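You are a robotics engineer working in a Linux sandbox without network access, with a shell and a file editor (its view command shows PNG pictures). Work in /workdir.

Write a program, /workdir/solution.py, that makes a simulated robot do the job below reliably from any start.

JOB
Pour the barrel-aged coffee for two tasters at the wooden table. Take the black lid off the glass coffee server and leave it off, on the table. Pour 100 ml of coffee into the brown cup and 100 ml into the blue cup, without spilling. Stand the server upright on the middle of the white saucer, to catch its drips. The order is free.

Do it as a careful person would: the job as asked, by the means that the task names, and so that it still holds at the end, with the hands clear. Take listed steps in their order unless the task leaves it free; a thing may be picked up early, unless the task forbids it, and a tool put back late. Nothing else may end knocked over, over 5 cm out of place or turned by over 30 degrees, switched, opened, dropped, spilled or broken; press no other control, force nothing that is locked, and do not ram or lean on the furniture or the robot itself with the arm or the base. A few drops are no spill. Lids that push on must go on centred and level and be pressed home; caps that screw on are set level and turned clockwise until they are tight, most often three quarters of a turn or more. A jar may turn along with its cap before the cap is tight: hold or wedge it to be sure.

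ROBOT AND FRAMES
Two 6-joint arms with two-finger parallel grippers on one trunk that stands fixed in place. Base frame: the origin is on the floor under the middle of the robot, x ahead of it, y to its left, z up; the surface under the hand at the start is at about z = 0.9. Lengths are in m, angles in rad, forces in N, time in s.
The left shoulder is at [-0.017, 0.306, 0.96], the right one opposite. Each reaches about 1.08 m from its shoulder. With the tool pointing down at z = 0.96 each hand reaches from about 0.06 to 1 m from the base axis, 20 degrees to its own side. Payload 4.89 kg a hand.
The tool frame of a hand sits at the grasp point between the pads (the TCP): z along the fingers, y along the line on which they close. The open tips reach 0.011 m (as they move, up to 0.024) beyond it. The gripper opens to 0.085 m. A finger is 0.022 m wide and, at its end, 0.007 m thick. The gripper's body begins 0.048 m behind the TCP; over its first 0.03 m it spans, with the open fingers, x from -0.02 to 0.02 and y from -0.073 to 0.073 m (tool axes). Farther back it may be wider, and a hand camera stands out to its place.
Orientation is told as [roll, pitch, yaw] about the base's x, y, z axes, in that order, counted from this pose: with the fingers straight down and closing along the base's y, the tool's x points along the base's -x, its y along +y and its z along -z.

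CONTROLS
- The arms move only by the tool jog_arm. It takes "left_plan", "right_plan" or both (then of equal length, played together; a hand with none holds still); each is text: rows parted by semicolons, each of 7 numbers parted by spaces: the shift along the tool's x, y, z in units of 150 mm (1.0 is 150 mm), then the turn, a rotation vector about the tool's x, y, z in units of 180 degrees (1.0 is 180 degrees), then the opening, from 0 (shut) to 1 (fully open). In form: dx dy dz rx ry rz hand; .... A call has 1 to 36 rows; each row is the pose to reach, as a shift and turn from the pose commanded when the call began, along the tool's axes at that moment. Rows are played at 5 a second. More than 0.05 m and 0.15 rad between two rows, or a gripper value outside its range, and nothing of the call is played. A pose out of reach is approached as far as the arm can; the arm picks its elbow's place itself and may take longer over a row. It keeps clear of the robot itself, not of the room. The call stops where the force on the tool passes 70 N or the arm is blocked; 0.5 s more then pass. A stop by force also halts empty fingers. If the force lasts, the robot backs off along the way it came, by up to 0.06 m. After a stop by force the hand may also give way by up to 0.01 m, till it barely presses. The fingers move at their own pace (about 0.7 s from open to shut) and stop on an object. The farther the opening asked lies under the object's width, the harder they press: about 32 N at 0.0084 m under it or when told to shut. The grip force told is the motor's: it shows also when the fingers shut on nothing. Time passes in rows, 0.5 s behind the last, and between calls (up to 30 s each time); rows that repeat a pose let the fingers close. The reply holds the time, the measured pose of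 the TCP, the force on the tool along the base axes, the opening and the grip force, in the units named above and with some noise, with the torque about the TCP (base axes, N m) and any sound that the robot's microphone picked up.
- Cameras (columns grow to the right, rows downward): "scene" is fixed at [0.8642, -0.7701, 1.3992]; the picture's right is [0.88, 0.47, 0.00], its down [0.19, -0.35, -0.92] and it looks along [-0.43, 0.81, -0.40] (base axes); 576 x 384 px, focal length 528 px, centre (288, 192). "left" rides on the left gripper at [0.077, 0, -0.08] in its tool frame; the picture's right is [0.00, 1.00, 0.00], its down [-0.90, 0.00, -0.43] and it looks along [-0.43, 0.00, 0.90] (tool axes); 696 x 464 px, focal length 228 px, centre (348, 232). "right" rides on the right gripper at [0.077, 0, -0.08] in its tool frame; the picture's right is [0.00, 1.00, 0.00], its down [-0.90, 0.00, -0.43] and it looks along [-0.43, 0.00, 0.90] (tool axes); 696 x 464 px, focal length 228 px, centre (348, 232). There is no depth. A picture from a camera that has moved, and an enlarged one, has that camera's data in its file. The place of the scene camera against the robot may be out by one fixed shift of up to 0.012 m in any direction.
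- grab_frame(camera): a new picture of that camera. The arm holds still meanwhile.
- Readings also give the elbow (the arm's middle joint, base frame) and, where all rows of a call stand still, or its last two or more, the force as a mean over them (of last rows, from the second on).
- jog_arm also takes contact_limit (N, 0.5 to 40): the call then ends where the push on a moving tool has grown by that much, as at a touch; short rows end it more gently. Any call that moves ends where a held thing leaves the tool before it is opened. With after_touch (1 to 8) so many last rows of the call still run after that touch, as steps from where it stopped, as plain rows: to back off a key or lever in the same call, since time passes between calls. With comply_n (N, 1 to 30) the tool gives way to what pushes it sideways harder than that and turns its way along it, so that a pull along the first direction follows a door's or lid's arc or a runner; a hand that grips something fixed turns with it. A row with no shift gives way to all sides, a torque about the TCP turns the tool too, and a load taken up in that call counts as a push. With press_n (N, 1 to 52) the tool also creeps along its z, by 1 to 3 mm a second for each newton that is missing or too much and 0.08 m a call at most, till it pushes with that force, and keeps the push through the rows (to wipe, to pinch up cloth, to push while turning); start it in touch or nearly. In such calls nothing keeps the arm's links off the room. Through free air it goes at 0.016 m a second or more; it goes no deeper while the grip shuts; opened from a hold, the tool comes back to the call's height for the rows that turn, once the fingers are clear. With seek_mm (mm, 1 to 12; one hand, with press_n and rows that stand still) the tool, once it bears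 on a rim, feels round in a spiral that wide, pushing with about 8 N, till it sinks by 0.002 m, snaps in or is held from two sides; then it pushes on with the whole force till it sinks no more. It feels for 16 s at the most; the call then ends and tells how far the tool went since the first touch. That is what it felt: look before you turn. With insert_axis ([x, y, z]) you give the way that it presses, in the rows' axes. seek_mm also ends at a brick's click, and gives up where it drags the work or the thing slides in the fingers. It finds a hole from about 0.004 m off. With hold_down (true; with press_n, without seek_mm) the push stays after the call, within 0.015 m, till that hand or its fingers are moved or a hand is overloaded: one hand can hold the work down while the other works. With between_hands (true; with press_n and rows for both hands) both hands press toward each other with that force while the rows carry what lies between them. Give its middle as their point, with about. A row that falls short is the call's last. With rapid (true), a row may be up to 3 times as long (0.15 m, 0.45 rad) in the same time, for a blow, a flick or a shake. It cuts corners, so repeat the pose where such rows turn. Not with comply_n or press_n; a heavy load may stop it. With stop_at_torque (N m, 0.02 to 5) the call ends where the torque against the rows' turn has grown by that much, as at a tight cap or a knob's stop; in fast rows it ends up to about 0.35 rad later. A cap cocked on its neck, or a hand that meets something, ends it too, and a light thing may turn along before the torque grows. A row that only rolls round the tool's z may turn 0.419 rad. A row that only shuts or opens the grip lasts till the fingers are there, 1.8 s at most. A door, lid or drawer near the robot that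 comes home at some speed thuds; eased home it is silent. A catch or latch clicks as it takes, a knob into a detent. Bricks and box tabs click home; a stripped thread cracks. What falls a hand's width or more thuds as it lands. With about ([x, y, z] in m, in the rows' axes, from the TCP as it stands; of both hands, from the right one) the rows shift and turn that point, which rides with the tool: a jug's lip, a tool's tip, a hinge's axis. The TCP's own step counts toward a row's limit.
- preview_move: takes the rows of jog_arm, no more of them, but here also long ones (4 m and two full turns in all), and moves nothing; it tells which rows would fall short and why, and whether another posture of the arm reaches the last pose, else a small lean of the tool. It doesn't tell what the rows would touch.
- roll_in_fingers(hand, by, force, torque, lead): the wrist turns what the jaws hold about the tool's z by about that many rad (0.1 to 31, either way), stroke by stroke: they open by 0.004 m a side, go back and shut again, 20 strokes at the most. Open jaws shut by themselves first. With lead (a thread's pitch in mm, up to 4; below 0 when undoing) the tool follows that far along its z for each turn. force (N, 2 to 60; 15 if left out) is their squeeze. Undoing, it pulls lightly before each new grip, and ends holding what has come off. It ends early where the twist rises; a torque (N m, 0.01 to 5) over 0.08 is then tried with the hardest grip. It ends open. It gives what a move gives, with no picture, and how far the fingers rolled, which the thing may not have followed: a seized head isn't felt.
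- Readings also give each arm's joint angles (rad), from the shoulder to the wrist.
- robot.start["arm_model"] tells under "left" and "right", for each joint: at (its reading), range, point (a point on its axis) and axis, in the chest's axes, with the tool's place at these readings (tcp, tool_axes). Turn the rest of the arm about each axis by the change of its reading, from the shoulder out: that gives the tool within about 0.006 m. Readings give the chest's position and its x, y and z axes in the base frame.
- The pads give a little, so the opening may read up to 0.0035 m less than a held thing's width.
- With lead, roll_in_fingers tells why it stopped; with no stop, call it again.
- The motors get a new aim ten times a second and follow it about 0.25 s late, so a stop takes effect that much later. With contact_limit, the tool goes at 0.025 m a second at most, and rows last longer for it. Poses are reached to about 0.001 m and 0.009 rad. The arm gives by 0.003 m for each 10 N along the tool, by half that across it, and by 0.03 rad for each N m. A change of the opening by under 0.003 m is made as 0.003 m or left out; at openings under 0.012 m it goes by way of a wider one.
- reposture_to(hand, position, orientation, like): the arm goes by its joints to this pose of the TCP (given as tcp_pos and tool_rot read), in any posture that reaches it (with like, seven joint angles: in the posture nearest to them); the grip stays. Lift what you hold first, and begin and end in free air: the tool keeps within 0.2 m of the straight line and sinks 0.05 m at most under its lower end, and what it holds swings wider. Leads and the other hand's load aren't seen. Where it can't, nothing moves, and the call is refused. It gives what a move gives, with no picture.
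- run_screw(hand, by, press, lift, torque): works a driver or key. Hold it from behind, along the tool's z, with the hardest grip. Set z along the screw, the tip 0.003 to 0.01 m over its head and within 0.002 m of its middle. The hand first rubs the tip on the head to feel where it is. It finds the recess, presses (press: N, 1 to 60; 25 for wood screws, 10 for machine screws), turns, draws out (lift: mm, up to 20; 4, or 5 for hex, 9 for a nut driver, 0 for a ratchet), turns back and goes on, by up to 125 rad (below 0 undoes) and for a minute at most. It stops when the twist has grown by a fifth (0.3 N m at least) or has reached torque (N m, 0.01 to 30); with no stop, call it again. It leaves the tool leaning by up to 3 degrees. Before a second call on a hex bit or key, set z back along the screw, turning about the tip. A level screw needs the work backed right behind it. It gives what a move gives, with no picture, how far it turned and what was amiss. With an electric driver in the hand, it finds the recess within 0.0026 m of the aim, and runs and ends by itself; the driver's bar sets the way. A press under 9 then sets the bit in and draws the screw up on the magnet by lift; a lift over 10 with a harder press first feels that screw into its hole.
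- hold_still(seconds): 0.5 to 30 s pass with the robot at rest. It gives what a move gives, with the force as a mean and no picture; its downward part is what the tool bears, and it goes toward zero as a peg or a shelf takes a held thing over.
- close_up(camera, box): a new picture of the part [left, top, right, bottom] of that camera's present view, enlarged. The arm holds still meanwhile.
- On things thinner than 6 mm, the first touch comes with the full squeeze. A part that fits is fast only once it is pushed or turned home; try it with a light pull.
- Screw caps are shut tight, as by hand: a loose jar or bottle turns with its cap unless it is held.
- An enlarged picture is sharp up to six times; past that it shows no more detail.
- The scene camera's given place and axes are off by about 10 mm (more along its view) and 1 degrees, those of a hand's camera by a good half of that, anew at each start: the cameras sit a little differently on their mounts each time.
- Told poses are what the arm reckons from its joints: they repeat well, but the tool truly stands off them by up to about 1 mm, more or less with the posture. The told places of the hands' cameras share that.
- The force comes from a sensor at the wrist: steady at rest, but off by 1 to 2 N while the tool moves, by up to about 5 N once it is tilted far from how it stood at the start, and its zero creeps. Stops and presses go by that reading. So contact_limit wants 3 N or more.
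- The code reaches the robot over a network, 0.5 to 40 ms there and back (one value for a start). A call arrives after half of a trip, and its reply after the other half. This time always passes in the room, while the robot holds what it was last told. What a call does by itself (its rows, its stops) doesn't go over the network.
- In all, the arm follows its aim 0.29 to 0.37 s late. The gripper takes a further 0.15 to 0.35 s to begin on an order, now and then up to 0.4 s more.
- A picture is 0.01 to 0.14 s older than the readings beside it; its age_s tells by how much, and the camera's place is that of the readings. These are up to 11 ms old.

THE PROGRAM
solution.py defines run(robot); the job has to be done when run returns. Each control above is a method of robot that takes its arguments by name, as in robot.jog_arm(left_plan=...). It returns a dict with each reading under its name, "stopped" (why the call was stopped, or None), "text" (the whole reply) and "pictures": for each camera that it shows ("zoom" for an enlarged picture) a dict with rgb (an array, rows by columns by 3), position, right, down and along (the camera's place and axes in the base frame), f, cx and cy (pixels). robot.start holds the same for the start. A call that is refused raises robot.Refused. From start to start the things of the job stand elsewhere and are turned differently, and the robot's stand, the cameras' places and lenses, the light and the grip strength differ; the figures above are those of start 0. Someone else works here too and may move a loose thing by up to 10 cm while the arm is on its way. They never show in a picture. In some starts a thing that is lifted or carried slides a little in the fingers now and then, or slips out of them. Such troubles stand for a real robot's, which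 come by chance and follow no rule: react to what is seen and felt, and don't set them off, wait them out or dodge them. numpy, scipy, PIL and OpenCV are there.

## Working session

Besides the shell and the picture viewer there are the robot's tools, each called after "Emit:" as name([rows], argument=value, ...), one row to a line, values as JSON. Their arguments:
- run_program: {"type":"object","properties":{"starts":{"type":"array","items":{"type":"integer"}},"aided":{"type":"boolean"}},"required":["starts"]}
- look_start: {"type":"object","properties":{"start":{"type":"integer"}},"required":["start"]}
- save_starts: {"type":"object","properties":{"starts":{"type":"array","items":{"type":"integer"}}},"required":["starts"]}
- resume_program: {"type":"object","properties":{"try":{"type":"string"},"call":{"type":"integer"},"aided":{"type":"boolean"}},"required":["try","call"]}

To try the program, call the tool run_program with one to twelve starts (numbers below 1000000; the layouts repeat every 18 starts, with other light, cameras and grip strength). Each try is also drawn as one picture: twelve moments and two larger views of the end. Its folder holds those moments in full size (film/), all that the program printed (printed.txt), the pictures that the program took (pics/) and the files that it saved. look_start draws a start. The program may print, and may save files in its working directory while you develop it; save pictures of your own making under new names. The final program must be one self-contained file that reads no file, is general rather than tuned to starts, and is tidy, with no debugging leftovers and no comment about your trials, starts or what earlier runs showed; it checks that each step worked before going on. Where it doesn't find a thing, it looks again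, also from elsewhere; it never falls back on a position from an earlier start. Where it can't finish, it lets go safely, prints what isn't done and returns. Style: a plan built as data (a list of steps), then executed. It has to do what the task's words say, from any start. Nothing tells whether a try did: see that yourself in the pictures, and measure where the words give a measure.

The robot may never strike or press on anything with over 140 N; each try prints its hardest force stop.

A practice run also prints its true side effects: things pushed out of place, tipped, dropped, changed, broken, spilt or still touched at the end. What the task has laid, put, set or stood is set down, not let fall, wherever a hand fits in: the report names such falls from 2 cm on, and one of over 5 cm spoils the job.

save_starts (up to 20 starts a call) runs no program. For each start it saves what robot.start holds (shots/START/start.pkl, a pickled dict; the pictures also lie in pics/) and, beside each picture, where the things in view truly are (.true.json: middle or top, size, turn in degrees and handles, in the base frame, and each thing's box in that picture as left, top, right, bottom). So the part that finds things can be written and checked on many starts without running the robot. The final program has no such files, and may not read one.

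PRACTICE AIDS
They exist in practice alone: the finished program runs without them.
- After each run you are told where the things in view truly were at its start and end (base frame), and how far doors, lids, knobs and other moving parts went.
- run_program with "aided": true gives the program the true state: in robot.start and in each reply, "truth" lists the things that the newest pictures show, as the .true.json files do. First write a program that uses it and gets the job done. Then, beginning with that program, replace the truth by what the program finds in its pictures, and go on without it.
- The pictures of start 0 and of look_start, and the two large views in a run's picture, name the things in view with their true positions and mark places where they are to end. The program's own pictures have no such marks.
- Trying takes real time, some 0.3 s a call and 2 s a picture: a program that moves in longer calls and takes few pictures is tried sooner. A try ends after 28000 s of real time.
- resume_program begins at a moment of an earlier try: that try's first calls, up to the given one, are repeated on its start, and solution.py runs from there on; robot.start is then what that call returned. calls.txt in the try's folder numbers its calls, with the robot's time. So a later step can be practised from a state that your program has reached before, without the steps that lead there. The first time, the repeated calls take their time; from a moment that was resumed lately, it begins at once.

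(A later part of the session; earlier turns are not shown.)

```bash
cd /workdir; cat src/d_body.py src/e_planning.py
```

```text
# ---------------------------------------------------------------- the robot's controls

ROW_UNITS = np.repeat([0.15, np.pi], 3)
BRISK, CALM, SLOW = np.array([0.035, 0.11]), np.array([0.02, 0.06]), np.array([0.005, 0.02])  # m and rad a row


def row_count(steps, pace):
    return np.maximum(norm(steps[..., :3]) / pace[0], norm(steps[..., 3:]) / pace[1])


class Body:
    """The robot in terms of poses, joints and views."""

    def __init__(self, robot):
        self.robot, self.readings = robot, dict(robot.start)
        self.opening = {hand: min(self.width(hand), FULL_OPENING) for hand in HANDS}
        self.mounts = {hand: np.zeros(6) for hand in HANDS}
        self.wood_colour = {}

    def call(self, control, **arguments):
        try:
            reply = getattr(self.robot, control)(**arguments)
        except self.robot.Refused as refusal:
            raise Trouble(f"{control} was refused: {refusal}") from None
        self.readings.update(reply)
        return reply

    def joints(self, hand):
        return np.delete(self.readings[f"{hand}_joint angles"], 2)

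    def wrist(self, hand):
        return 1 if self.joints(hand)[4] > 0 else -1

    def width(self, hand):
        return self.readings[f"{hand}_gripper_width"]

    def tool(self, hand):
        axes = Rotation.from_euler("xyz", self.readings[f"{hand}_tool_rot"]).as_matrix()
        return pose(self.readings[f"{hand}_tcp_pos"], axes) @ FINGERS_DOWN

    def jog(self, hand, steps, rest=2, touch=None):
        """Play steps from the commanded pose and rest at the last. Tells whether a touch ended them."""
        rows = np.column_stack([steps / ROW_UNITS, np.full(len(steps), self.opening[hand] / FULL_OPENING)])
        rows = [" ".join(f"{value:.5f}" for value in row) for row in rows]
        arguments = {f"{hand}_plan": ";".join(rows + rows[-1:] * rest)}
        if steps.any() and "fall short" in self.call("preview_move", **arguments)["text"]:
            raise NoWay(f"the {hand} arm would fall short")
        if touch:
            arguments["contact_limit"] = touch
        stopped = self.call("jog_arm", **arguments)["stopped"]
        if not stopped or touch and "as much as was asked" in stopped:
            return bool(stopped)
        raise Trouble(stopped) if "left the tool" in stopped else Bump(stopped)

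    def follow(self, hand, path, pace, touch=None):
        """Move through a chain of tool poses. Tells whether a touch ended the move."""
        path = np.concatenate([self.tool(hand)[None], path])
        length = np.concatenate([[0], np.cumsum(row_count(offset(path[:-1], path[1:]), pace))])
        marks = np.linspace(0, length[-1], int(length[-1]) + 2)[1:]
        index, part = np.divmod(np.interp(marks, length, np.arange(len(path))).clip(0, len(path) - 1.0001), 1)
        rows = np.array([path[i] @ nudge(offset(path[i], path[i + 1]) * t) for i, t in zip(index.astype(int), part)])
        for chunk in np.array_split(rows, math.ceil(len(rows) / min(34, int(3 / pace[1])))):
            if self.jog(hand, offset(self.tool(hand), chunk), touch=touch):
                return True
            if norm(offset(self.tool(hand), chunk[-1])[:3]) > 0.02:
                raise Bump(f"the {hand} arm fell short of its aim")
        return False

    def line(self, hand, target, pace=CALM, touch=None):
        return self.follow(hand, between(self.tool(hand), target, 8)[1:], pace, touch)

    def shift(self, hand, by, pace=CALM, touch=None):
        return self.line(hand, pose(by) @ self.tool(hand), pace, touch)

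    def settle(self, hand, target):
        """Take out what a long move has left of error."""
        if row_count(offset(self.tool(hand), target), np.array([0.001, 0.012])) > 1:
            self.line(hand, target)

    def grip(self, hand, opening):
        """Move the fingers and give the width at which they end."""
        self.opening[hand] = opening
        self.jog(hand, np.zeros((1, 6)), rest=4)
        return self.width(hand)

    def wait(self, seconds):
        self.call("hold_still", seconds=seconds)

    def reposture(self, hand, q):
        tool = forward(hand, q)
        orientation = Rotation.from_matrix((tool @ FINGERS_DOWN)[:3, :3]).as_euler("xyz")
        self.call("reposture_to", hand=hand, position=tool[:3, 3].tolist(), orientation=orientation.tolist(),
                  like=np.insert(q, 2, 0).tolist())
        if np.abs(self.joints(hand) - q).max() > 0.2:
            raise Trouble(f"the {hand} wrist did not turn over")

    def look(self, hand):
        picture = self.call("grab_frame", camera=hand)["pictures"][hand]
        return View(hand, picture, self.mounts, self.width(hand), self.wood_colour.get(hand))

    def zoom(self, view, point, radius):
        """A new, enlarged picture of the surroundings of a point that a view shows."""
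        middle = view.project(point)
        extent = np.abs(view.project(point + radius * view.frame[:3, :2].T) - middle).max()
        half = np.array([1.5, 1]) * max(extent, 39)
        middle = np.clip(middle, half, 2 * view.centre - half)
        box = np.concatenate([middle - half, middle + half]).round().astype(int).tolist()
        picture = self.call("close_up", camera=view.camera, box=box)["pictures"]["zoom"]
        return View(view.camera, picture, self.mounts, None, view.wood_colour)


# ---------------------------------------------------------------- finding room and ways

TABLE_POST = (10.2, 0.0, 10.0, TABLE_Z + 0.015)  # as high as the flat things on it
POLE_POST = (0.03, 0.0, 0.05, 2.0)
SERVER_BALLS = np.array([[*(0.045 * heading(a) + 0.018 * Z), 0.019] for a in rad(np.arange(0, 360, 45))]
                        + [[0, 0, 0.05, 0.052], [0, 0, 0.09, 0.047]])
ENOUGH, AMPLE = 0.008, 0.04  # gaps to plan with
REGRIP = 0.4  # Choices are weighed by risks; this is the risk of standing the server aside for a new grip.
LEVEL = pose(axes=np.array([[0.0, 0, 1], [0, -1, 0], [1, 0, 0]]))  # fingers along x, camera on top
LOOK_BACK = pose(axes=np.column_stack([Y, -Z, -X]))  # an upright camera that looks along -x
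STAND_OFF = 0.07  # from where a hand measures the handle
LIP = np.array([-0.052, 0, 0.119])
POUR_TILTS = rad([0, 25, 40, 50, 60, 70, 80, 92])
LIP_HEIGHTS = np.array([0.21, 0.18, 0.145, 0.12, 0.103, 0.093, 0.09, 0.09])
AZIMUTHS = rad(np.arange(0, 360, 10))


def other(hand):
    return HANDS[hand == "left"]


def up(height):
    return pose(height * Z)


def back(distance):
    return pose(-distance * Z)


def tightness(ease):
    """The risk of working with so little room."""
    return np.where(ease > 0.003, 8 * np.maximum(AMPLE - ease, 0) + 150 * np.maximum(ENOUGH - ease, 0), np.inf)


def covering(hand, q, opening, grip=None):
    """Centres and radii of the balls round an arm, and round the server if it is held with grip."""
    centres = arm_balls(hand, q, opening)
    if grip is None:
        return centres, ARM_RADII
    server = apply(forward(hand, q) @ np.linalg.inv(grip), SERVER_BALLS[:, :3])
    return np.concatenate([centres, server], -2), np.concatenate([ARM_RADII, SERVER_BALLS[:, 3]])


@dataclass
class Space:
    """What one arm has to keep clear of."""
    hand: str
    posts: np.ndarray
    centres: np.ndarray
    radii: np.ndarray
    opening: float = 0.01

    def gap(self, q, grip=None):
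        """The narrowest gap for each set of joints; -1 where they are out of reach."""
        reachable = np.isfinite(q[..., 0])
        gaps = np.full(reachable.shape, -1.0)
        if reachable.any():
            centres, radii = covering(self.hand, q[reachable], self.opening, grip)
            gaps[reachable] = np.minimum.reduce([
                post_gap(centres[:, 1:], radii[1:], self.posts),
                ball_gap(centres, radii, self.centres, self.radii) - 0.015,
                ball_gap(centres[:, 27:], radii[27:], centres[:, :17], radii[:17]) - 0.008,
                ball_gap(centres[:, 19:27], radii[19:27], centres[:, :7], radii[:7])])
        return gaps

    def ease(self, q, grip=None):
        """Like gap, but also small where a joint is near its limit."""
        return np.fmin(self.gap(q, grip), ENOUGH + 0.12 * (joint_room(q) - 0.1))

    def route(self, start, goal, joints, spread, grip=None):
        """A clear chain of joints from start to goal, both given as parameters of the function joints."""
        end_gaps = self.gap(joints(np.array([start, goal])), grip)
        random = np.random.default_rng(0)

        def clear(a, b, margin):
            path = np.linspace(*np.broadcast_arrays(a, b), 30, axis=-2)
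            needed = np.minimum.reduce([gap - 0.003 + 0.025 * norm((path - end) / spread)
                                        for gap, end in zip(end_gaps, (start, goal))])
            q = joints(path)
            smooth = (np.abs(np.diff(q, axis=-2)) < 0.5).all((-2, -1))
            return smooth & (self.gap(q, grip) > np.minimum(needed, margin)).all(-1)

        for margin, scale in ((0.035, 0.0), (0.035, 0.5), (0.03, 1.2), (0.012, 0.7), (0.012, 2.0)):
            count = 80 if scale else 1
            outs, ins = (end + scale * spread * random.normal(size=(count, len(start))) for end in (start, goal))
            outs, ins = outs[clear(start, outs, margin)], ins[clear(ins, goal, margin)]
            pairs = random.permutation(np.column_stack(combos(np.arange(len(outs)), np.arange(len(ins)))))[:200]
            ways = np.stack(np.broadcast_arrays(start, outs[pairs[:, 0]], ins[pairs[:, 1]], goal), 1)
            ways = ways[clear(ways[:, 1], ways[:, 2], margin)]
            if len(ways):
                way = ways[np.argmin(norm(np.diff(ways, axis=1) / spread).sum(1))]
                return joints(np.concatenate([np.linspace(a, b, 30) for a, b in zip(way, way[1:])]))
        raise NoWay(f"no clear way for the {self.hand} arm")


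@dataclass(frozen=True)
class Hold:
    """A way to hold the server: an arm, its wrist's posture and the tool's pose in the server's frame."""
    hand: str
    wrist: int
    grip: np.ndarray
    stages: tuple  # (opening, distance short of the grip): the fingers go in, and shut, stage by stage
    risk: float

    def joints(self, frames, before=np.eye(4)):
        return inverse(self.hand, self.wrist, frames @ self.grip @ before)

    def ease_standing(self, space, frames):
        """How freely the hand comes to, and lifts, the server that stands at frames."""
        return space.ease(np.stack([self.joints(up(lift) @ frames, back(distance))
                                    for lift, distance in itertools.product((0, 0.04), (0, STAND_OFF))])).min(0)

    def linked(self, frames, others):
        """Whether the wrist gets from each of frames to each of others without a limit or its singular posture."""
        here, there = self.joints(frames)[..., None, :], self.joints(others)
        same_side = np.sin(here @ [0, 1, 1, -1, 0, 0]) * np.sin(there @ [0, 1, 1, -1, 0, 0]) > 0
        swings = (here - there)[..., [3, 5]]
        passes_over = (self.grip[2, 2] < -0.3) & (swings.prod(-1) > 0)
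        return (np.abs(swings) < 3).all(-1) & (same_side | passes_over)


def hook(hand, wrist, side, pitch, slant):
    """One finger through the handle's ring and one outside it. The thin tips centre the ring for the thicker rest."""
    depth = 0.004 + 0.012 * pitch
    grip = HOOKED @ turn(Y, -rad(10)) @ turn(Z, side * (np.pi / 2 + slant)) @ turn(Y, pitch) @ LEVEL @ back(depth)
    risk = np.interp(pitch, rad([0, 8, 16, 23, 30]), [0.03, 0, 0.02, 0.15, 0.6]) + 5 * slant ** 2
    return Hold(hand, wrist, grip, ((0.021, 0.018 - depth), (0.0145, 0)), risk)


def pinch(hand, tilt, roll):
    """The handle's flanks between the fingers, from above: enough to slide the server, not to lift it."""
    grip = pose([0.074, 0, 0.096]) @ turn(Y, tilt) @ FINGERS_DOWN @ turn(Z, roll) @ back(0.014)
    return Hold(hand, 1, grip, ((0.03, 0),), 0.1 * abs(tilt))


# A steep hook does not go deep into the ring, and in a slanted one the server tends to roll.
HOOKS = sorted(itertools.starmap(hook, itertools.product(HANDS, (1, -1), (1, -1), rad([0, 8, 16, 23, 30]),
                                                         rad([0, 12, 24]))), key=lambda hold: hold.risk)
PINCHES = [pinch(*way) for way in itertools.product(HANDS, rad([-25, -12, 0, 12, 25]), (0, np.pi))]


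def beside_cup(cup, azimuth, lift):
    """The upright server's frame before it pours into a cup, with its handle toward azimuth."""
    lip = vec(*cup[:2, 3], TABLE_Z + LIP_HEIGHTS[0] + lift) + 0.02 * heading(azimuth)
    return pose(lip) @ turn(Z, azimuth) @ pose(-LIP)


def tilted(frame, tilts):
    """The server's frames as it tips from frame, with its lip sinking straight down."""
    sink = LIP_HEIGHTS[0] - np.interp(tilts, POUR_TILTS, LIP_HEIGHTS)
    return frame[..., None, :, :] @ pose(LIP - sink[:, None] * Z) @ turn(Y, -tilts) @ pose(-LIP)


@lru_cache(16)
def viewpoints(hand, *point):
    """Joints at which a hand's camera has a point in its picture, shuffled; the camera's places; their costs."""
    grid = combos(rad(np.arange(0, 360, 20)), rad([36, 47, 58, 69]), [0.25, 0.33, 0.43, 0.55],
                  rad([0, 90, 180, 270]), np.arange(4), (1, -1))
    azimuth, elevation, distance, roll, aim, wrist = grid
    aside, down = rad([[0, 32, -32, 0], [0, 10, 10, 28]])[:, aim]
    cameras = (pose(point) @ turn(Z, azimuth) @ turn(Y, -elevation) @ pose(distance[:, None] * X)
               @ LOOK_BACK @ turn(Z, roll) @ turn(X, -down) @ turn(Y, aside))
    q = inverse(hand, wrist, cameras @ np.linalg.inv(CAMERA_MOUNT))
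    cost = 0.06 * distance + 0.03 * np.abs(elevation - rad(50)) + 0.005 * (aim > 0)
    chosen = np.random.default_rng(0).permutation(np.flatnonzero(joint_room(q) > 0.25))
    return q[chosen], cameras[chosen, :3, 3], cost[chosen]


def in_sight(eyes, points, centres, radii):
    """For each eye, the share of the points that no ball hides."""
    rays, balls = points - eyes[:, None], centres - eyes[:, None]
    along = unit(rays) @ np.swapaxes(balls, 1, 2)
    hides = (dot(balls, balls)[:, None] - along ** 2 < radii ** 2) & (along > 0) & (along < norm(rays)[..., None])
    return 1 - hides.any(-1).mean(-1)
```

```bash
cd /workdir; sed -n 1,330p src/f_job.py
```

```text
# ---------------------------------------------------------------- the work

PORTION = 100  # ml
FLOW = rad([50, 68, 80, 90]), [17, 13.5, 11, 7.5]  # at these tilts, the most ml that a degree gives
ON_SAUCER, CENTRED = TABLE_Z + 0.009, 0.009
KNOB_OPENING = 0.064
LID_SEAT, LID_PLATE = 0.106, 0.012  # how high the lid sits on the server, and its plate over its foot
# Poses of the right hand from which the table is looked over: x, y, z, yaw and lean in degrees.
SURVEY = [(0.45, -0.2, 1.33, 0, 0), (0.62, -0.28, 1.26, 90, 0), (0.7, -0.1, 1.25, 160, 0),
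          (0.76, -0.12, 1.27, 0, 12), (0.62, 0.02, 1.25, -90, 0)]


def apart(a, b):
    return norm(a[..., :2, 3] - b[..., :2, 3])


def some(mask):
    """Indices of up to 400 of the true entries."""
    return np.random.default_rng(0).permutation(np.flatnonzero(mask))[:400]


class Scene:
    """What is known of the table, and the moves that keep clear of it."""

    def __init__(self, robot):
        self.body = Body(robot)
        self.cups = []
        self.server = self.saucer = self.lid = self.bag = self.bare = None
        self.hold, self.lid_taken = None, False
        self.surveys = 0
        self.poor_eyes = []  # places from which a camera did not get what it was after

    def server_posts(self):
        handle = apply(self.server, HANDLE[[1, 4]])[:, :2]
        return [(*self.server[:2, 3], 0.063, TABLE_Z + 0.055), (*self.server[:2, 3], 0.05, TABLE_Z + 0.128),
                (*handle[0], 0.012, TABLE_Z + 0.117), (*handle[1], 0.006, TABLE_Z + 0.09)]

    def posts(self, without=()):
        """Upright cylinders (x, y, radius, top) round the things; without may name the server and cups."""
        posts = [TABLE_POST, POLE_POST]
        if self.bag is not None:
            posts.append((*self.bag, 0.068, TABLE_Z + 0.188))
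        for index, cup in enumerate(self.cups):
            if index not in without:
                posts += [(*cup[:2, 3], 0.05, TABLE_Z + 0.06), (*cup[:2, 3], 0.074, TABLE_Z + 0.05)]
        for frame, radius in ((self.saucer, SAUCER_RADIUS), (self.lid, 0.04)):
            if frame is not None:
                posts.append((*frame[:2, 3], radius, TABLE_Z + 0.021))
        if self.server is not None and self.hold is None and "server" not in without:
            posts += self.server_posts()
        return np.array(posts)

    def space(self, hand):
        """The room for one arm, with the other where it is."""
        holds = self.hold is not None and self.hold.hand != hand
        balls = covering(other(hand), self.body.joints(other(hand)), self.body.width(other(hand)),
                         self.hold.grip if holds else None)
        return Space(hand, self.posts(), *balls, self.body.opening[hand])

    def work_space(self, hand, *without):
        """The room for a hand at the server, with the other arm at rest."""
        rest = arm_balls(other(hand), REST[self.body.wrist(other(hand))], FULL_OPENING)
        return Space(hand, self.posts(("server", *without)), rest, ARM_RADII)

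    def watch_space(self, hold, frames):
        """The room for the free hand while a hold takes the server through frames."""
        q = hold.joints(frames)
        centres, radii = covering(hold.hand, q[np.isfinite(q[:, 0])], 0.03, hold.grip)
        return Space(other(hold.hand), self.posts(("server",)), centres.reshape(-1, 3),
                     np.tile(radii, len(centres)), FULL_OPENING)

    def room(self, without=("server",)):
        """For each cell, how far the bare table reaches round it."""
        bare = self.bare.copy()
        for x, y, radius, _ in self.posts(without)[1:]:
            bare &= norm(GRID - (x, y)) > radius
        return ndimage.distance_transform_edt(bare) * CELL

    def travel(self, hand, goal):
        """Take an empty hand to a set of joints."""
        wrist = 1 if goal[4] > 0 else -1
        if wrist != self.body.wrist(hand):
            self.travel(hand, CROSSING[-wrist])
            self.body.reposture(hand, CROSSING[wrist])
        start = np.clip(self.body.joints(hand), JOINT_LOW + 0.01, JOINT_HIGH - 0.01)
        if np.abs(start - goal).max() > 0.02:
            lowest = min(*forward(hand, np.array([start, goal]))[:, 2, 3], TABLE_Z + 0.25) - 0.02

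            def joints(q):
                return within_range(np.where(forward(hand, q)[..., 2, 3:] > lowest, q, np.nan), wrist)

            way = self.space(hand).route(start, goal, joints, JOINT_SPREAD)
            self.body.follow(hand, forward(hand, way), BRISK)

    def rise(self, hand, most, pace=CALM):
        """Go straight up, as far as the way is clear."""
        tools = up(np.linspace(0, most, 11)[:, None]) @ self.body.tool(hand)
        gaps = self.space(hand).gap(inverse(hand, self.body.wrist(hand), tools))
        clear = np.cumprod(gaps[1:] > np.clip(gaps[0] - 0.003, -0.1, ENOUGH)).sum()
        if clear:
            self.body.line(hand, tools[clear], pace)

    def park(self, hand):
        """Take an empty hand up and out of the way."""
        height = self.body.tool(hand)[2, 3]
        if height < TABLE_Z + 0.2:
            self.rise(hand, TABLE_Z + 0.25 - height, BRISK)
        self.travel(hand, REST[self.body.wrist(hand)])

    def survey(self):
        """Look over the table with both hands, set their cameras right and find the things."""
        body, views = self.body, []
        shift = 0.04 * heading(2.1 * self.surveys) * (self.surveys > 0)
        self.surveys += 1
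        for hand in sorted(HANDS, key=lambda h: -body.tool(h)[2, 3]):
            self.park(hand)
        for hand in HANDS:
            body.opening[hand] = FULL_OPENING
            for x, y, z, yaw, lean in SURVEY:
                tool = (pose((vec(x, y, z) + shift) * MIRROR[hand]) @ turn(Y, -rad(lean))
                        @ turn(Z, rad(yaw) * MIRROR[hand][1]) @ FINGERS_DOWN)
                q = inverse(hand, 1, tool)
                if np.isfinite(q).all():
                    self.travel(hand, q)
                    views.append(body.look(hand))
            body.wood_colour[hand] = np.median([v.wood_colour for v in views if v.camera == hand], 0)
            self.park(hand)
        self.identify(views)

    def identify(self, views):
        if self.server is None:
            calibrate(views, [(kind, standing(*xy)) for kind, count in (("cup", 2), ("saucer", 1))
                              for xy, score in search(views, kind, count, 0.008) if score > 0.4], self.body.mounts)
        server = spot(views, "server")
        if server is None:
            raise Trouble("the server is not to be seen")
        cups = []
        for _ in range(2):
            cups.append(spot(views, "cup", ~np.any([cells_near(f, 0.08) for f in [server, *cups]], 0)))
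            if cups[-1] is None:
                raise Trouble("a cup is not to be seen")
        if self.cups and apart(np.array(cups), np.array(self.cups)).sum() \
                > apart(np.array(cups[::-1]), np.array(self.cups)).sum():
            cups.reverse()
        saucer = spot(views, "saucer")
        if saucer is None:
            raise Trouble("the saucer is not to be seen")
        if apart(server, saucer) < 0.04:
            server = fit_standing(views, upright(server, ON_SAUCER))[0]
        self.server, self.cups, self.saucer = server, cups, saucer
        self.lid = spot(views, "lid", ~np.any([cells_near(f, 0.07) for f in [server, *cups]], 0)) \
            if self.lid_taken else None
        self.bag, self.bare = find_bag(views), bare_table(views)
        for x, y, radius, _ in self.server_posts():
            self.bare |= norm(GRID - (x, y)) < radius + 0.014

    def lookouts(self, space, kind, frame, count=None):
        """Joints from which a hand's camera sees a cup or the saucer, the best first, and how much each sees."""
        radius, height = RIMS[kind]
        q, eyes, cost = (a[:count] for a in viewpoints(space.hand, *(frame[:3, 3] + height * Z)))
        gap = space.gap(q)
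        q, eyes, cost, gap = (a[gap > 0.025] for a in (q, eyes, cost, gap))
        tall = [(x, y, z, r) for x, y, r, top in space.posts[2:] for z in np.arange(TABLE_Z + 0.07, top, 0.04)]
        balls = np.vstack([np.column_stack([space.centres, space.radii]), *tall])
        rim = frame[:3, 3] + height * Z + (radius - 0.005) * heading(AZIMUTHS[::3])
        sight = in_sight(eyes, rim, balls[:, :3], balls[:, 3])
        for eye in self.poor_eyes:
            sight[norm(eyes - eye) < 0.13] *= 0.6
        merit = np.minimum(gap, 0.05) + 0.1 * sight - cost - 0.002 * norm(q - self.body.joints(space.hand))
        return q[np.argsort(-merit)], sight[np.argsort(-merit)]

    def watch(self, space, kind, frame):
        """Take an empty hand to where its camera sees a thing, and look."""
        self.body.opening[space.hand] = FULL_OPENING
        for q in self.lookouts(space, kind, frame)[0][:40:8]:
            try:
                self.travel(space.hand, q)
            except NoWay:
                continue
            return self.body.look(space.hand)
        raise Trouble(f"the {space.hand} hand finds no place to look from")

    def find_again(self, space, kind, frame, allowed=True):
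        """Look at a thing, if need be from several sides. Gives its frame and the last view."""
        views = []
        for _ in range(3):
            views.append(self.watch(space, kind, frame))
            found, share = fit_outline(views[-1:], kind, frame)
            if share < 0.45:
                found = spot(views, kind, cells_near(frame, 0.16) & allowed)
            if found is not None:
                return found, views[-1]
            self.poor_eyes.append(views[-1].eye)
        raise Trouble(f"the {kind} is not to be seen")

    def check_server(self, hand):
        """Measure the standing server from where the hand is."""
        frame, share = fit_standing([self.body.look(hand)], self.server)
        if share < 0.25 or apart(frame, self.server) > 0.015 or abs(offset(frame, self.server)[5]) > 0.25:
            raise Trouble("the server is not where it was")
        self.server = frame


class Job(Scene):
    """The steps of the job."""

    def __init__(self, robot):
        super().__init__(robot)
        self.poured, self.outlook, self.least_risk, self.tried_hooks = {}, {}, {}, []
        self.dry_tilt, self.bumps = rad(42), 0

    # ------------------------------------------------------------ the lid

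    def lid_ways(self, hand, server):
        """Tool poses that take the lid by its knob, and their risks, for the server at each frame."""
        lean, azimuth, roll = combos(rad([0, 8, 16]), AZIMUTHS[::2], (0, np.pi))
        tips = pose(server[..., None, :3, 3] + (LID_SEAT + LID_PLATE + 0.011 * np.sin(lean))[:, None] * Z)
        tools = tips @ turn(Z, azimuth) @ turn(Y, lean) @ FINGERS_DOWN @ turn(Z, roll) @ back(0.0175)
        ease = self.work_space(hand).ease(inverse(hand, 1, np.stack([tools, up(0.05) @ tools]))).min(0)
        return tools, tightness(ease) + 0.5 * lean

    def lid_risk(self, frames):
        return np.min([self.lid_ways(hand, frames)[1].min(-1) for hand in HANDS], 0)

    def lid_spots(self, hand, tool):
        """Shifts that take the lid from the server to bare spots, the best first."""
        room = self.room(without=())[::3, ::3]
        shifts = vec(*np.moveaxis(GRID[::3, ::3] - self.server[:2, 3], -1, 0), 0)
        near = (room > 0.055) & (norm(shifts) > 0.125) & (norm(shifts) < 0.35)
        shifts, room = shifts[near], room[near]
        tools = pose(shifts[:, None] * np.linspace(0, 1, 6)[:, None] + 0.03 * Z) @ tool
        ease = np.minimum(self.work_space(hand).ease(inverse(hand, 1, tools)).min(1),
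                          self.space(hand).ease(inverse(hand, 1, pose(shifts + (0.03 - LID_SEAT) * Z) @ tool)) + 0.015)
        merit = np.minimum(ease, 0.03) + 0.4 * np.minimum(room, 0.1) - 0.1 * norm(shifts)
        return shifts[[i for i in np.argsort(-merit) if ease[i] > ENOUGH]]

    def take_lid_off(self):
        body = self.body
        if self.lid is not None:
            return
        if self.lid_risk(self.server) > 1:
            self.slide_server(self.lid_risk)
        options = [(risk + 0.025 * norm(inverse(hand, 1, tool) - REST[1]), hand, tool) for hand in HANDS
                   for tool, risk in zip(*self.lid_ways(hand, self.server)) if np.isfinite(risk)]
        for _, hand, tool in sorted(options, key=lambda option: option[0])[:12]:
            for shift in self.lid_spots(hand, tool)[:1]:
                self.grasp_lid(hand, tool)
                self.lay_lid_down(hand, shift)
                return
        raise Trouble("there is no way to take the lid off")

    def grasp_lid(self, hand, tool):
        body, seat = self.body, up(LID_SEAT) @ self.server
        body.opening[hand] = KNOB_OPENING
        self.travel(hand, inverse(hand, 1, up(0.05) @ tool))
        lid, share = fit_outline([body.look(hand)], "lid", seat)
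        if share < 0.35 or apart(lid, seat) > 0.015:
            raise Trouble("the lid is not where it was")
        tool = pose(lid[:3, 3] - seat[:3, 3]) @ tool
        body.line(hand, up(0.012) @ tool)
        body.settle(hand, up(0.012) @ tool)
        touched = body.line(hand, up(-0.008) @ tool, SLOW, touch=4)
        if not touched or abs(body.tool(hand)[2, 3] - tool[2, 3]) > 0.008:
            raise Trouble("the lid was not felt on the server")
        body.shift(hand, 0.004 * Z)
        if not 0.04 < body.grip(hand, 0) < 0.05:
            body.grip(hand, KNOB_OPENING)
            raise Trouble("the knob is not between the fingers")
        self.lid_taken = True

    def lay_lid_down(self, hand, shift):
        body, taken = self.body, self.body.tool(hand)
        laid = pose(shift - LID_SEAT * Z) @ taken
        body.follow(hand, np.array([up(0.03) @ taken, up(0.03) @ pose(shift) @ taken, up(0.02) @ laid]), CALM)
        body.line(hand, up(-0.02) @ laid, SLOW, touch=4)
        body.grip(hand, KNOB_OPENING)
        self.rise(hand, 0.12)
        self.lid = spot([body.look(hand)], "lid", cells_near(pose(shift) @ self.server, 0.03))
        if self.lid is None:
            raise Trouble("the lid is not seen on the table")

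    # ------------------------------------------------------------ holding the server

    def goals(self):
        """Where the server has yet to go: the cups that wait, then the saucer."""
        return [index for index in range(2) if index not in self.poured] + ["saucer"]

    def next_goals(self):
        return self.goals()[:-1] or ["saucer"]

    def prospects(self, hold, goal):
        """The frames for the upright server at a goal that suit a hold best, and the risk at each."""
        if goal == "saucer":
            frames = standing(*self.saucer[:2, 3], AZIMUTHS, ON_SAUCER)
            return frames, hold.risk + tightness(hold.ease_standing(self.work_space(hold.hand), frames))
        azimuth, lift = combos(AZIMUTHS, [0, 0.025, 0.045])
        frames = beside_cup(self.cups[goal], azimuth, lift)
        q = hold.joints(tilted(frames, POUR_TILTS))
        q[~(np.abs(np.diff(q, axis=1)) < 0.9).all((1, 2))] = np.nan
        risks = hold.risk + tightness(self.work_space(hold.hand, goal).ease(q, hold.grip).min(1)) + 250 * lift ** 2
        best = [i for i in np.argsort(risks)[:8] if np.isfinite(risks[i])]
        for i in best:
            space = self.watch_space(hold, tilted(frames[i], rad([0, 70])))
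            risks[i] += 2 * max(0.8 - self.lookouts(space, "cup", self.cups[goal], 150)[1].max(initial=0), 0)
        return frames[best], risks[best]

    def weigh_hooks(self):
        """Note for each goal the prospects of the hooks that are worth a thought, and the least risk among them."""
        for goal in self.goals():
            self.outlook[goal], self.least_risk[goal] = {}, np.inf
            for index, hold in enumerate(HOOKS):
                if hold.risk < self.least_risk[goal] + REGRIP:
                    _, risks = self.outlook[goal][index] = self.prospects(hold, goal)
                    self.least_risk[goal] = risks.min(initial=self.least_risk[goal])
            if np.isinf(self.least_risk[goal]):
                raise Trouble("no hand reaches to where the server has to go")

    def regrets(self, frames):
        """For each hook and each frame of the standing server: the risk that it adds to the rest of the job."""
        regrets = np.full((len(HOOKS), len(frames)), np.inf)
        for index in set().union(*(self.outlook[goal] for goal in self.next_goals())):
            hold, extra = HOOKS[index], np.full((len(self.goals()), len(frames)), REGRIP)
            for row, goal in zip(extra, self.goals()):
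                if index in self.outlook[goal]:
                    there, risks = self.outlook[goal][index]
                    risks = np.where(hold.linked(frames, there), risks - self.least_risk[goal], REGRIP)
                    row[:] = risks.min(-1, initial=REGRIP)
            extra[-1, extra.max(0) >= REGRIP] = REGRIP
            only_moves_it = np.where(extra.min(0) < REGRIP, 0, hold.risk if hold.risk < REGRIP else np.inf)
            taking = tightness(hold.ease_standing(self.work_space(hold.hand), frames))
```

```bash
cd /workdir; sed -n 330,600p src/f_job.py; cat src/g_plan.py; cat dev/debug.py; cat dev/L.sh dev/ed.py
```

```text
            taking = tightness(hold.ease_standing(self.work_space(hold.hand), frames))
            regrets[index] = taking + extra.sum(0) + only_moves_it + REGRIP * self.tried_hooks.count(index)
        return regrets

    def least_regret(self, frames):
        return self.regrets(frames).min(0)

    def reach_handle(self, hold):
        """Bring the fingers round the handle and shut them."""
        body, hand = self.body, hold.hand
        self.park(other(hand))
        body.opening[hand] = FULL_OPENING
        above = hold.joints(up(np.array([[0.1], [0.06], [0.03], [0.0]])) @ self.server, back(STAND_OFF))
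        self.travel(hand, above[np.argmax(self.space(hand).ease(above).clip(max=0.02))])
        self.check_server(hand)
        body.line(hand, self.server @ hold.grip @ back(STAND_OFF))
        self.check_server(hand)
        tool = self.server @ hold.grip
        body.line(hand, tool @ back(0.045))
        body.settle(hand, tool @ back(0.045))
        try:
            for opening, distance in hold.stages:
                body.grip(hand, opening)
                aim = tool @ back(distance)
                if body.line(hand, aim, SLOW, touch=6) and norm(offset(body.tool(hand), aim)[:3]) > 0.005:
                    raise Trouble("a finger met the handle")
                if not 0.007 < body.grip(hand, 0) < 0.0145:
                    raise Trouble("the handle is not between the fingers")
        except Trouble:
            self.let_go(hold)
            raise

    def let_go(self, hold):
        body, tool = self.body, self.body.tool(hold.hand)
        self.hold = None
        for (opening, _), (_, distance) in reversed(list(zip(hold.stages, ((0, STAND_OFF), *hold.stages)))):
            body.grip(hold.hand, opening)
            body.line(hold.hand, tool @ back(distance), SLOW * 2)
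        body.grip(hold.hand, FULL_OPENING)

    def held_server(self):
        return self.body.tool(self.hold.hand) @ np.linalg.inv(self.hold.grip)

    def check_hold(self, *views):
        """Measure how the server sits in the hand, by its own camera or in further views. Tells if it was seen."""
        hand = self.hold.hand
        for view in (self.body.look(hand), *views):
            frame, share = fit_held(view, self.held_server())
            if share > 0.33:
                self.hold = replace(self.hold, grip=np.linalg.inv(frame) @ self.body.tool(hand))
                return True
        return False

    def pick_up_server(self):
        if np.isinf(self.least_regret(self.server[None])):
            self.slide_server(self.least_regret)
        regrets = self.regrets(self.server[None])[:, 0]
        if np.isinf(regrets.min()):
            raise Trouble("no hand gets at the handle")
        self.tried_hooks.append(np.argmin(regrets))
        hold = HOOKS[np.argmin(regrets)]
        self.reach_handle(hold)
        self.hold = hold
        self.body.shift(hold.hand, 0.015 * Z, SLOW)
        self.rise(hold.hand, 0.085)
        self.check_hold()

    def stands(self, least_room):
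        """Frames for the server on bare spots of the table."""
        spots = GRID[::10, ::10][self.room()[::10, ::10] > least_room]
        return standing(spots[:, :1], spots[:, 1:], AZIMUTHS[::2]).reshape(-1, 4, 4)

    def slide_server(self, risk_at):
        """Slide and turn the standing server by its handle to where risk_at is least."""
        start = np.array([*self.server[:2, 3], azimuth_of(self.server)])
        ends = self.stands(0.075)
        ends = ends[apart(ends, self.server) < 0.25]
        moves = np.column_stack([ends[:, :2, 3] - start[:2], wrap(np.arctan2(ends[:, 1, 0], ends[:, 0, 0]) - start[2])])
        paths = start + moves[:, None] * np.linspace(0, 1, 12)[:, None]
        room = ndimage.map_coordinates(self.room(), np.moveaxis((paths[..., :2] - GRID[0, 0]) / CELL, -1, 0), order=1)
        paths = standing(*np.moveaxis(paths[room.min(1) > np.minimum(room[:, 0] - 0.002, 0.07)], -1, 0))
        risks = []
        for hold in PINCHES:
            q = np.concatenate([hold.joints(paths), hold.joints(paths[:, [0, -1]], back(STAND_OFF))], 1)
            ease = self.work_space(hold.hand).ease(q).min(1) * hold.linked(self.server, paths[:, -1])
            risks.append(hold.risk + tightness(ease))
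        usable = some(np.isfinite(risks).any(0))
        if not len(usable):
            raise Trouble("the server is out of reach")
        effort = row_count(offset(self.server, paths[usable, -1]), np.array([0.1, 1.0]))
        best = usable[np.argmin(risk_at(paths[usable, -1]).clip(max=9) + np.min(risks, 0)[usable] + 0.06 * effort)]
        hold = PINCHES[np.argmin(risks, 0)[best]]
        self.reach_handle(hold)
        try:
            self.body.follow(hold.hand, up(0.001) @ paths[best, 1:] @ hold.grip, SLOW * 2)
        finally:
            self.server = upright(self.body.tool(hold.hand) @ np.linalg.inv(hold.grip), TABLE_Z)
            self.let_go(hold)
        self.check_server(hold.hand)
        self.park(hold.hand)

    def carry(self, frame):
        """Carry the server, upright, to a frame."""
        hold, now = self.hold, self.held_server()
        self.park(other(hold.hand))
        start = np.array([*now[:3, 3], azimuth_of(now)])
        swing = wrap(azimuth_of(frame) - start[3])
        lowest = min(start[2], frame[2, 3]) - 0.001

        def joints(p):
            x, y, z, azimuth = np.moveaxis(p, -1, 0)
            return np.where(p[..., 2:3] > lowest, hold.joints(standing(x, y, azimuth, z)), np.nan)

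        for swing in (swing, swing - 2 * np.pi * np.sign(swing)):
            try:
                way = self.space(hold.hand).route(start, np.array([*frame[:3, 3], start[3] + swing]), joints,
                                                  np.array([0.1, 0.1, 0.08, 0.4]), hold.grip)
            except NoWay:
                continue
            self.body.follow(hold.hand, forward(hold.hand, way), CALM)
            return
        raise NoWay("no clear way for the server")

    def hovering(self, frame):
        """The frame raised as far as the hold reaches with ease."""
        frames = up(np.array([[0.09], [0.065], [0.04]])) @ frame
        ease = self.work_space(self.hold.hand).ease(self.hold.joints(frames))
        return frames[np.argmax(np.minimum(ease, 0.02))]

    def set_down(self, frame, *views):
        """Lower the server till it stands at frame, and take the hand away."""
        body, hand = self.body, self.hold.hand
        self.check_hold(*views)
        tool = frame @ self.hold.grip
        body.line(hand, up(0.012) @ tool)
        body.settle(hand, up(0.012) @ tool)
        touched = body.line(hand, up(-0.01) @ tool, SLOW / 2, touch=5)
        if not touched or abs(body.tool(hand)[2, 3] - tool[2, 3]) > 0.008:
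            self.rise(hand, 0.06)
            raise Trouble("the server did not come to stand where it should")
        self.server = frame
        self.let_go(self.hold)
        self.check_server(hand)

    def stand_aside(self, risk_at):
        """Stand the held server on the bare spot where risk_at is least."""
        hold, now = self.hold, self.held_server()
        frames = self.stands(0.08)
        if apart(self.server, self.saucer) > 0.1:
            frames = np.concatenate([frames, self.server[None]])
        risks = tightness(hold.ease_standing(self.work_space(hold.hand), frames) * hold.linked(now, frames))
        usable = some(np.isfinite(risks))
        risks = risks[usable] + risk_at(frames[usable]).clip(max=9) + 0.25 * apart(frames[usable], now)
        for frame in frames[usable[np.argsort(risks)[:10]]]:
            try:
                self.carry(self.hovering(frame))
            except NoWay:
                continue
            self.set_down(frame)
            self.park(hold.hand)
            return
        raise Trouble("there is no spot to stand the server on")

    def stations(self, tolerance):
        """Next goals and frames that the present hold serves at no more than the least risk plus tolerance."""
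        hold, now, options = self.hold, self.held_server(), []
        for goal in self.next_goals():
            frames, risks = self.prospects(hold, goal)
            risks = np.where(hold.linked(now, frames), risks - self.least_risk[goal], np.inf)
            ways = norm(hold.joints(frames) - self.body.joints(hold.hand))
            options += [(risks[i] + 0.03 * ways[i], goal, frames[i]) for i in np.flatnonzero(risks < tolerance)]
        return [option[1:] for option in sorted(options, key=lambda option: option[0])]

    def bring_server(self):
        """Carry the server over a next goal, with a new grip if that is better. Gives the goal and the frame."""
        self.weigh_hooks()
        for tolerance in REGRIP + np.array([0.15, 0.5, 2]):
            if self.hold is None:
                self.pick_up_server()
            for goal, frame in self.stations(tolerance)[:6]:
                try:
                    self.carry(self.hovering(frame) if goal == "saucer" else frame)
                except NoWay:
                    continue
                self.tried_hooks = []
                return goal, frame
            self.stand_aside(self.least_regret)
        raise Trouble("no grip brings the server to where it has to go")

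    # ------------------------------------------------------------ pouring and the saucer

    def pour(self):
        """Pour a portion into one of the cups that wait, while the other hand watches the level."""
        index, frame = self.bring_server()
        body, hand, planned = self.body, self.hold.hand, self.cups[index]
        space = self.watch_space(self.hold, tilted(frame, POUR_TILTS[::2]))
        cup, view = self.find_again(space, "cup", planned, ~cells_near(self.cups[1 - index], 0.06))
        self.cups[index] = cup
        if apart(cup, planned) > 0.012:
            raise Trouble("the cup has been moved")
        frame = pose(cup[:3, 3] - planned[:3, 3]) @ frame
        self.poor_eyes.append(view.eye)
        if not self.check_hold(view):
            raise Trouble("the server is not seen in the hand")

        def tools(start, end, count=20):
            return tilted(frame, np.linspace(start, end, count)) @ self.hold.grip

        def measure():
            return coffee_in(body.zoom(view, cup[:3, 3] + 0.05 * Z, 0.06), cup)

        volume, tilt = measure(), self.dry_tilt
        try:
            body.follow(hand, tools(0, tilt), CALM * 0.7)
            volume = measure()
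            while volume < PORTION - 2.5:
                if tilt > POUR_TILTS[-1] + 0.1:
                    raise Trouble("the server gives no more")
                step = rad(np.clip(0.85 * (PORTION - volume) / np.interp(tilt, *FLOW), 0.3, 3.5))
                path = tools(tilt, tilt + step, 2 + int(step / 0.015))
                tilt += step
                body.jog(hand, offset(path[0], path[1:]), rest=8)
                before, volume = volume, measure()
                if volume > before + 1.5:
                    body.wait(4.5)  # coffee that still moves stands higher on the wall
                    volume = measure()
                    self.dry_tilt = tilt - rad(3)
        finally:
            body.follow(hand, tools(tilt, 0), CALM)
        self.poured[index], self.poor_eyes = volume, []
        print(f"A cup holds {volume:.0f} ml.")

    def stand_on_saucer(self):
        if self.hold is None and apart(self.server, self.saucer) < CENTRED:
            return
        _, frame = self.bring_server()
        hand, planned = self.hold.hand, self.saucer
        drawn_back = frame @ self.hold.grip @ back(STAND_OFF) @ np.linalg.inv(self.hold.grip)
        space = self.watch_space(self.hold, np.array([self.hovering(frame), frame, drawn_back]))
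        self.saucer, view = self.find_again(space, "saucer", planned)
        if apart(self.saucer, planned) > 0.012:
            raise Trouble("the saucer has been moved")
        self.set_down(standing(*self.saucer[:2, 3], azimuth_of(frame), ON_SAUCER), view)
        saucer, share = fit_outline([self.body.look(other(hand))], "saucer", self.saucer)
        if share < 0.25 or apart(self.server, saucer) > CENTRED:
            raise Trouble("the server is not seen on the saucer's middle")

    def clear_hands(self):
        if self.hold is not None:
            self.stand_aside(lambda frames: np.zeros(len(frames)))
        for hand in sorted(HANDS, key=lambda h: -self.body.tool(h)[2, 3]):
            self.park(hand)

    def regroup(self):
        """After trouble: unless the server is safely in a hand, look at everything anew."""
        if self.hold is not None and self.body.width(self.hold.hand) < 0.005:
            self.let_go(self.hold)
        if self.hold is None:
            self.survey()


# ---------------------------------------------------------------- the plan

PLAN = [
    ("find the server, the cups and the saucer", Job.regroup),
    ("take the lid off and lay it on the table", Job.take_lid_off),
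    ("pour 100 ml into one cup", Job.pour),
    ("pour 100 ml into the other cup", Job.pour),
    ("stand the server on the middle of the saucer", Job.stand_on_saucer),
    ("take the hands clear", Job.clear_hands),
]
TRIES, BUMPS = 5, 2


def attempt(job, name, step):
    """Do a step, after trouble again from a fresh look. Tells whether it has worked."""
    for count in range(TRIES):
        try:
            if count and step is not Job.regroup:
                job.regroup()
            step(job)
            return True
        except Trouble as trouble:
            print(f"Could not {name}: {trouble}.")
            job.bumps += isinstance(trouble, Bump)
            if job.bumps >= BUMPS:
                break
    return False


def run(robot):
    job = Job(robot)
    for number, (name, step) in enumerate(PLAN):
        if not attempt(job, name, step):
            if step is not Job.clear_hands:
                attempt(job, "let go safely", Job.clear_hands)
            print("Not done: " + "; ".join(name for name, _ in PLAN[number:]) + ".")
            return
    print("Done.")


# ================= DEBUG (dev only) =================
import pickle as _pk, time as _tm
from PIL import Image as _Im
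np.set_printoptions(precision=3, suppress=True, linewidth=200)
_LOG = open('log.txt', 'w'); _S = {'n': 0, 'calls': 0, 'truth': None}
def _log(*a): print('[%d %.0fs]' % (_S['calls'], _S.get('t', 0)), *a, file=_LOG, flush=True)
_call = Body.call
def _call2(self, control, **k):
    _S['calls'] += 1
    if control == 'preview_move':
        r = _call(self, control, **k)
        if 'short' in r['text']: _log('PREVIEW', r['text'][:200], [(h, self.joints(h)) for h in HANDS if h + '_plan' in k])
        return r
    r = _call(self, control, **k); _S['t'] = r.get('time', _S.get('t', 0))
    if r.get('truth') is not None and control in ('grab_frame', 'close_up'): _S['truth'] = r['truth']
    if r.get('stopped'): _log('STOP', r['stopped'][:100], {h: (r.get(h + '_tcp_pos'), r.get(h + '_contact_force'), r.get(h + '_gripper_width')) for h in HANDS if h + '_plan' in k})
    if control == 'jog_arm' and ('short' in r['text'] or 'reach' in r['text']) and not r.get('stopped'): _log('TEXT', r['text'][:330].replace('\n', ' | '), [(h, self.joints(h)) for h in HANDS if h + '_plan' in k])
    if r.get('heard'): _log('HEARD', r['heard'])
    if control in ('grab_frame', 'close_up'):
        _S['pic'] = r['pictures']['zoom' if control == 'close_up' else k['camera']]
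    return r
Body.call = _call2
_vi = View.__init__
def _vi2(self, *a, **k): _vi(self, *a, **k); self.no = _S['calls']; self.pic = a[1]; self.truth = _S['truth']
View.__init__ = _vi2
def _dump(tag, view, **k):
    _pk.dump(dict(camera=view.camera, pic=view.pic, mounts=dict(view.mounts), opening=view.opening, wood=view.wood_colour, truth=view.truth, **k), open('v%03d_%s.pkl' % (view.no, tag), 'wb'))
def _desc(f): return '%.4f %.4f %.4f az %.1f tilt %.1f' % (*f[:3, 3], np.degrees(azimuth_of(f)), np.degrees(np.arccos(min(1, f[2, 2]))))
def _tr(view, kind):
    out = []
    for t in view.truth or []:
        if t['name'].endswith(kind.split()[-1]):
            a = rad(t.get('yaw') or 0); c = np.array(t['centre'][:2]) + {'cup': 0.013, 'saucer': 0, 'lid': 0}.get(kind, 0.0113) * heading(a)[:2]
            out.append('T(%.4f %.4f %.4f az %.0f tilt %s)' % (*c, t.get('foot_top_z', [0])[0], np.degrees(wrap(a + np.pi)), t.get('tilt')))
    return ' '.join(out)
_fo = fit_outline
def fit_outline(views, kind, frame, *a, **k):
    f, share = _fo(views, kind, frame, *a, **k)
    if not _S.get('quiet') and (len(views) == 1 or kind == 'server' and share > 0.3):
        _log('fit', kind, len(views), _desc(f), 'share %.2f' % share, 'moved', offset(frame, f)[:3] * 1000, np.degrees(offset(frame, f)[3:]).round(1), _tr(views[-1], kind))
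        if len(views) == 1: _dump(kind.replace(' ', ''), views[0], kind=kind, before=frame, after=f)
    return f, share
_cal = calibrate
def calibrate(views, things, mounts):
    _S['quiet'] = True; _cal(views, things, mounts); _S['quiet'] = False
    _log('mounts', len(things), {h: m * 1000 for h, m in mounts.items()})
_ci = coffee_in
def coffee_in(view, cup):
    _S['quiet'] = True; _dump('level', view, cup=cup, tilt=_S.get('tilt'))
    try: v = _ci(view, cup)
    finally: _S['quiet'] = False
    j = _S['job']; _log('ml %.1f' % v, 'tilt %.2f' % np.degrees(np.arccos(min(1, j.held_server()[2, 2]))) if j.hold else '', [t.get('tilt') for t in view.truth or [] if t['name'] == 'coffee server'], 'w', j.hold and j.body.width(j.hold.hand), 'off', [((np.array(t['centre']) - apply(j.held_server(), np.array([[0.0113, 0, 0.06]]))[0]) * 1000).round() for t in view.truth or [] if t['name'] == 'coffee server' and j.hold])
    return v
def _wrap(cls, name):
    f = getattr(cls, name)
    def g(self, *a, **k):
        _S['job'] = self; t = _tm.process_time()
        _log('>', name, *[(x.hand, x.wrist, HOOKS_ID.get(id(x))) if isinstance(x, Hold) else _desc(x) if getattr(x, 'shape', 0) == (4, 4) else x for x in a if not callable(x) and not isinstance(x, (list, View, Space)) and getattr(x, 'shape', (4, 4)) == (4, 4)])
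        if name == 'identify':
            _pk.dump([(v.camera, v.pic, v.truth, v.opening) for v in a[0]], open('survey%d.pkl' % self.surveys, 'wb'))
        try: return f(self, *a, **k)
        except Trouble as e: _log('! %s: %s' % (name, e)); raise
    setattr(cls, name, g)
def _hid(h):
    z = (np.linalg.inv(HOOKED @ turn(Y, -rad(10))) @ h.grip)[:3, 2]
    return '%+d/p%.0f/s%.0f' % (np.sign(z[1]), abs(np.degrees(np.arcsin(z[2]))), abs(np.degrees(np.arctan(z[0] / z[1]))))
HOOKS_ID = {id(h): _hid(h) for h in HOOKS}
def _outer(name, tag):
    f = globals()[name]
    def g(views, frame):
        _S['quiet'] = True; r, share = f(views, frame); _S['quiet'] = False
        v = views[-1] if isinstance(views, list) else views; n = len(views) if isinstance(views, list) else 1
        if n == 1 or share > 0.3: _log(tag, v.camera, n, _desc(r), 'share %.2f' % share, 'moved', (offset(frame, r)[:3] * 1000).round(1), np.degrees(offset(frame, r)[3:]).round(1), _tr(v, 'server'))
        if n == 1: _dump('server', v, kind='server', before=frame, after=r)
        return r, share
    globals()[name] = g
_outer('fit_held', 'held'); _outer('fit_standing', 'stands')
for _n in 'identify watch'.split(): _wrap(Scene, _n)
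for _n in 'grasp_lid lay_lid_down reach_handle let_go pick_up_server slide_server carry set_down stand_aside'.split(): _wrap(Job, _n)
_grip = Body.grip
def _grip2(self, hand, opening):
    w = _grip(self, hand, opening); _log('grip', hand, opening, '->', w, self.readings[hand + '_tcp_pos'], self.readings[hand + '_contact_force']); return w
Body.grip = _grip2
_search = search
def search(views, kind, *a, **k):
    r = _search(views, kind, *a, **k); len(views) > 5 or _log('search', kind, [(xy.round(3).tolist(), round(float(s), 2)) for xy, s in r])
    if len(views) == 1: _dump('search' + kind, views[0], kind=kind)
    return r
#!/bin/bash
# L.sh run start [regex]: compact log
grep -E "${3:-.}" /workdir/runs/$1_start$2/log.txt | sed -e 's/stopped in row \([0-9]*\) ([a-z]* hand): the force on the tool changed by as much as was asked[^{]*/touch \1 /' -e 's/ 0\.9000//g' -e 's/ tilt 0\.0//' -e 's/  */ /g' | cut -c1-${W:-200}
def sub(f,*pairs):
    s=open(f).read()
    for a,b in zip(pairs[::2],pairs[1::2]):
        assert a in s,(f,a); s=s.replace(a,b)
    open(f,'w').write(s)
def cut(f,a,b,new):
    s=open(f).read(); i=s.index(a); j=s.index(b,i); open(f,'w').write(s[:i]+new+s[j:])
```

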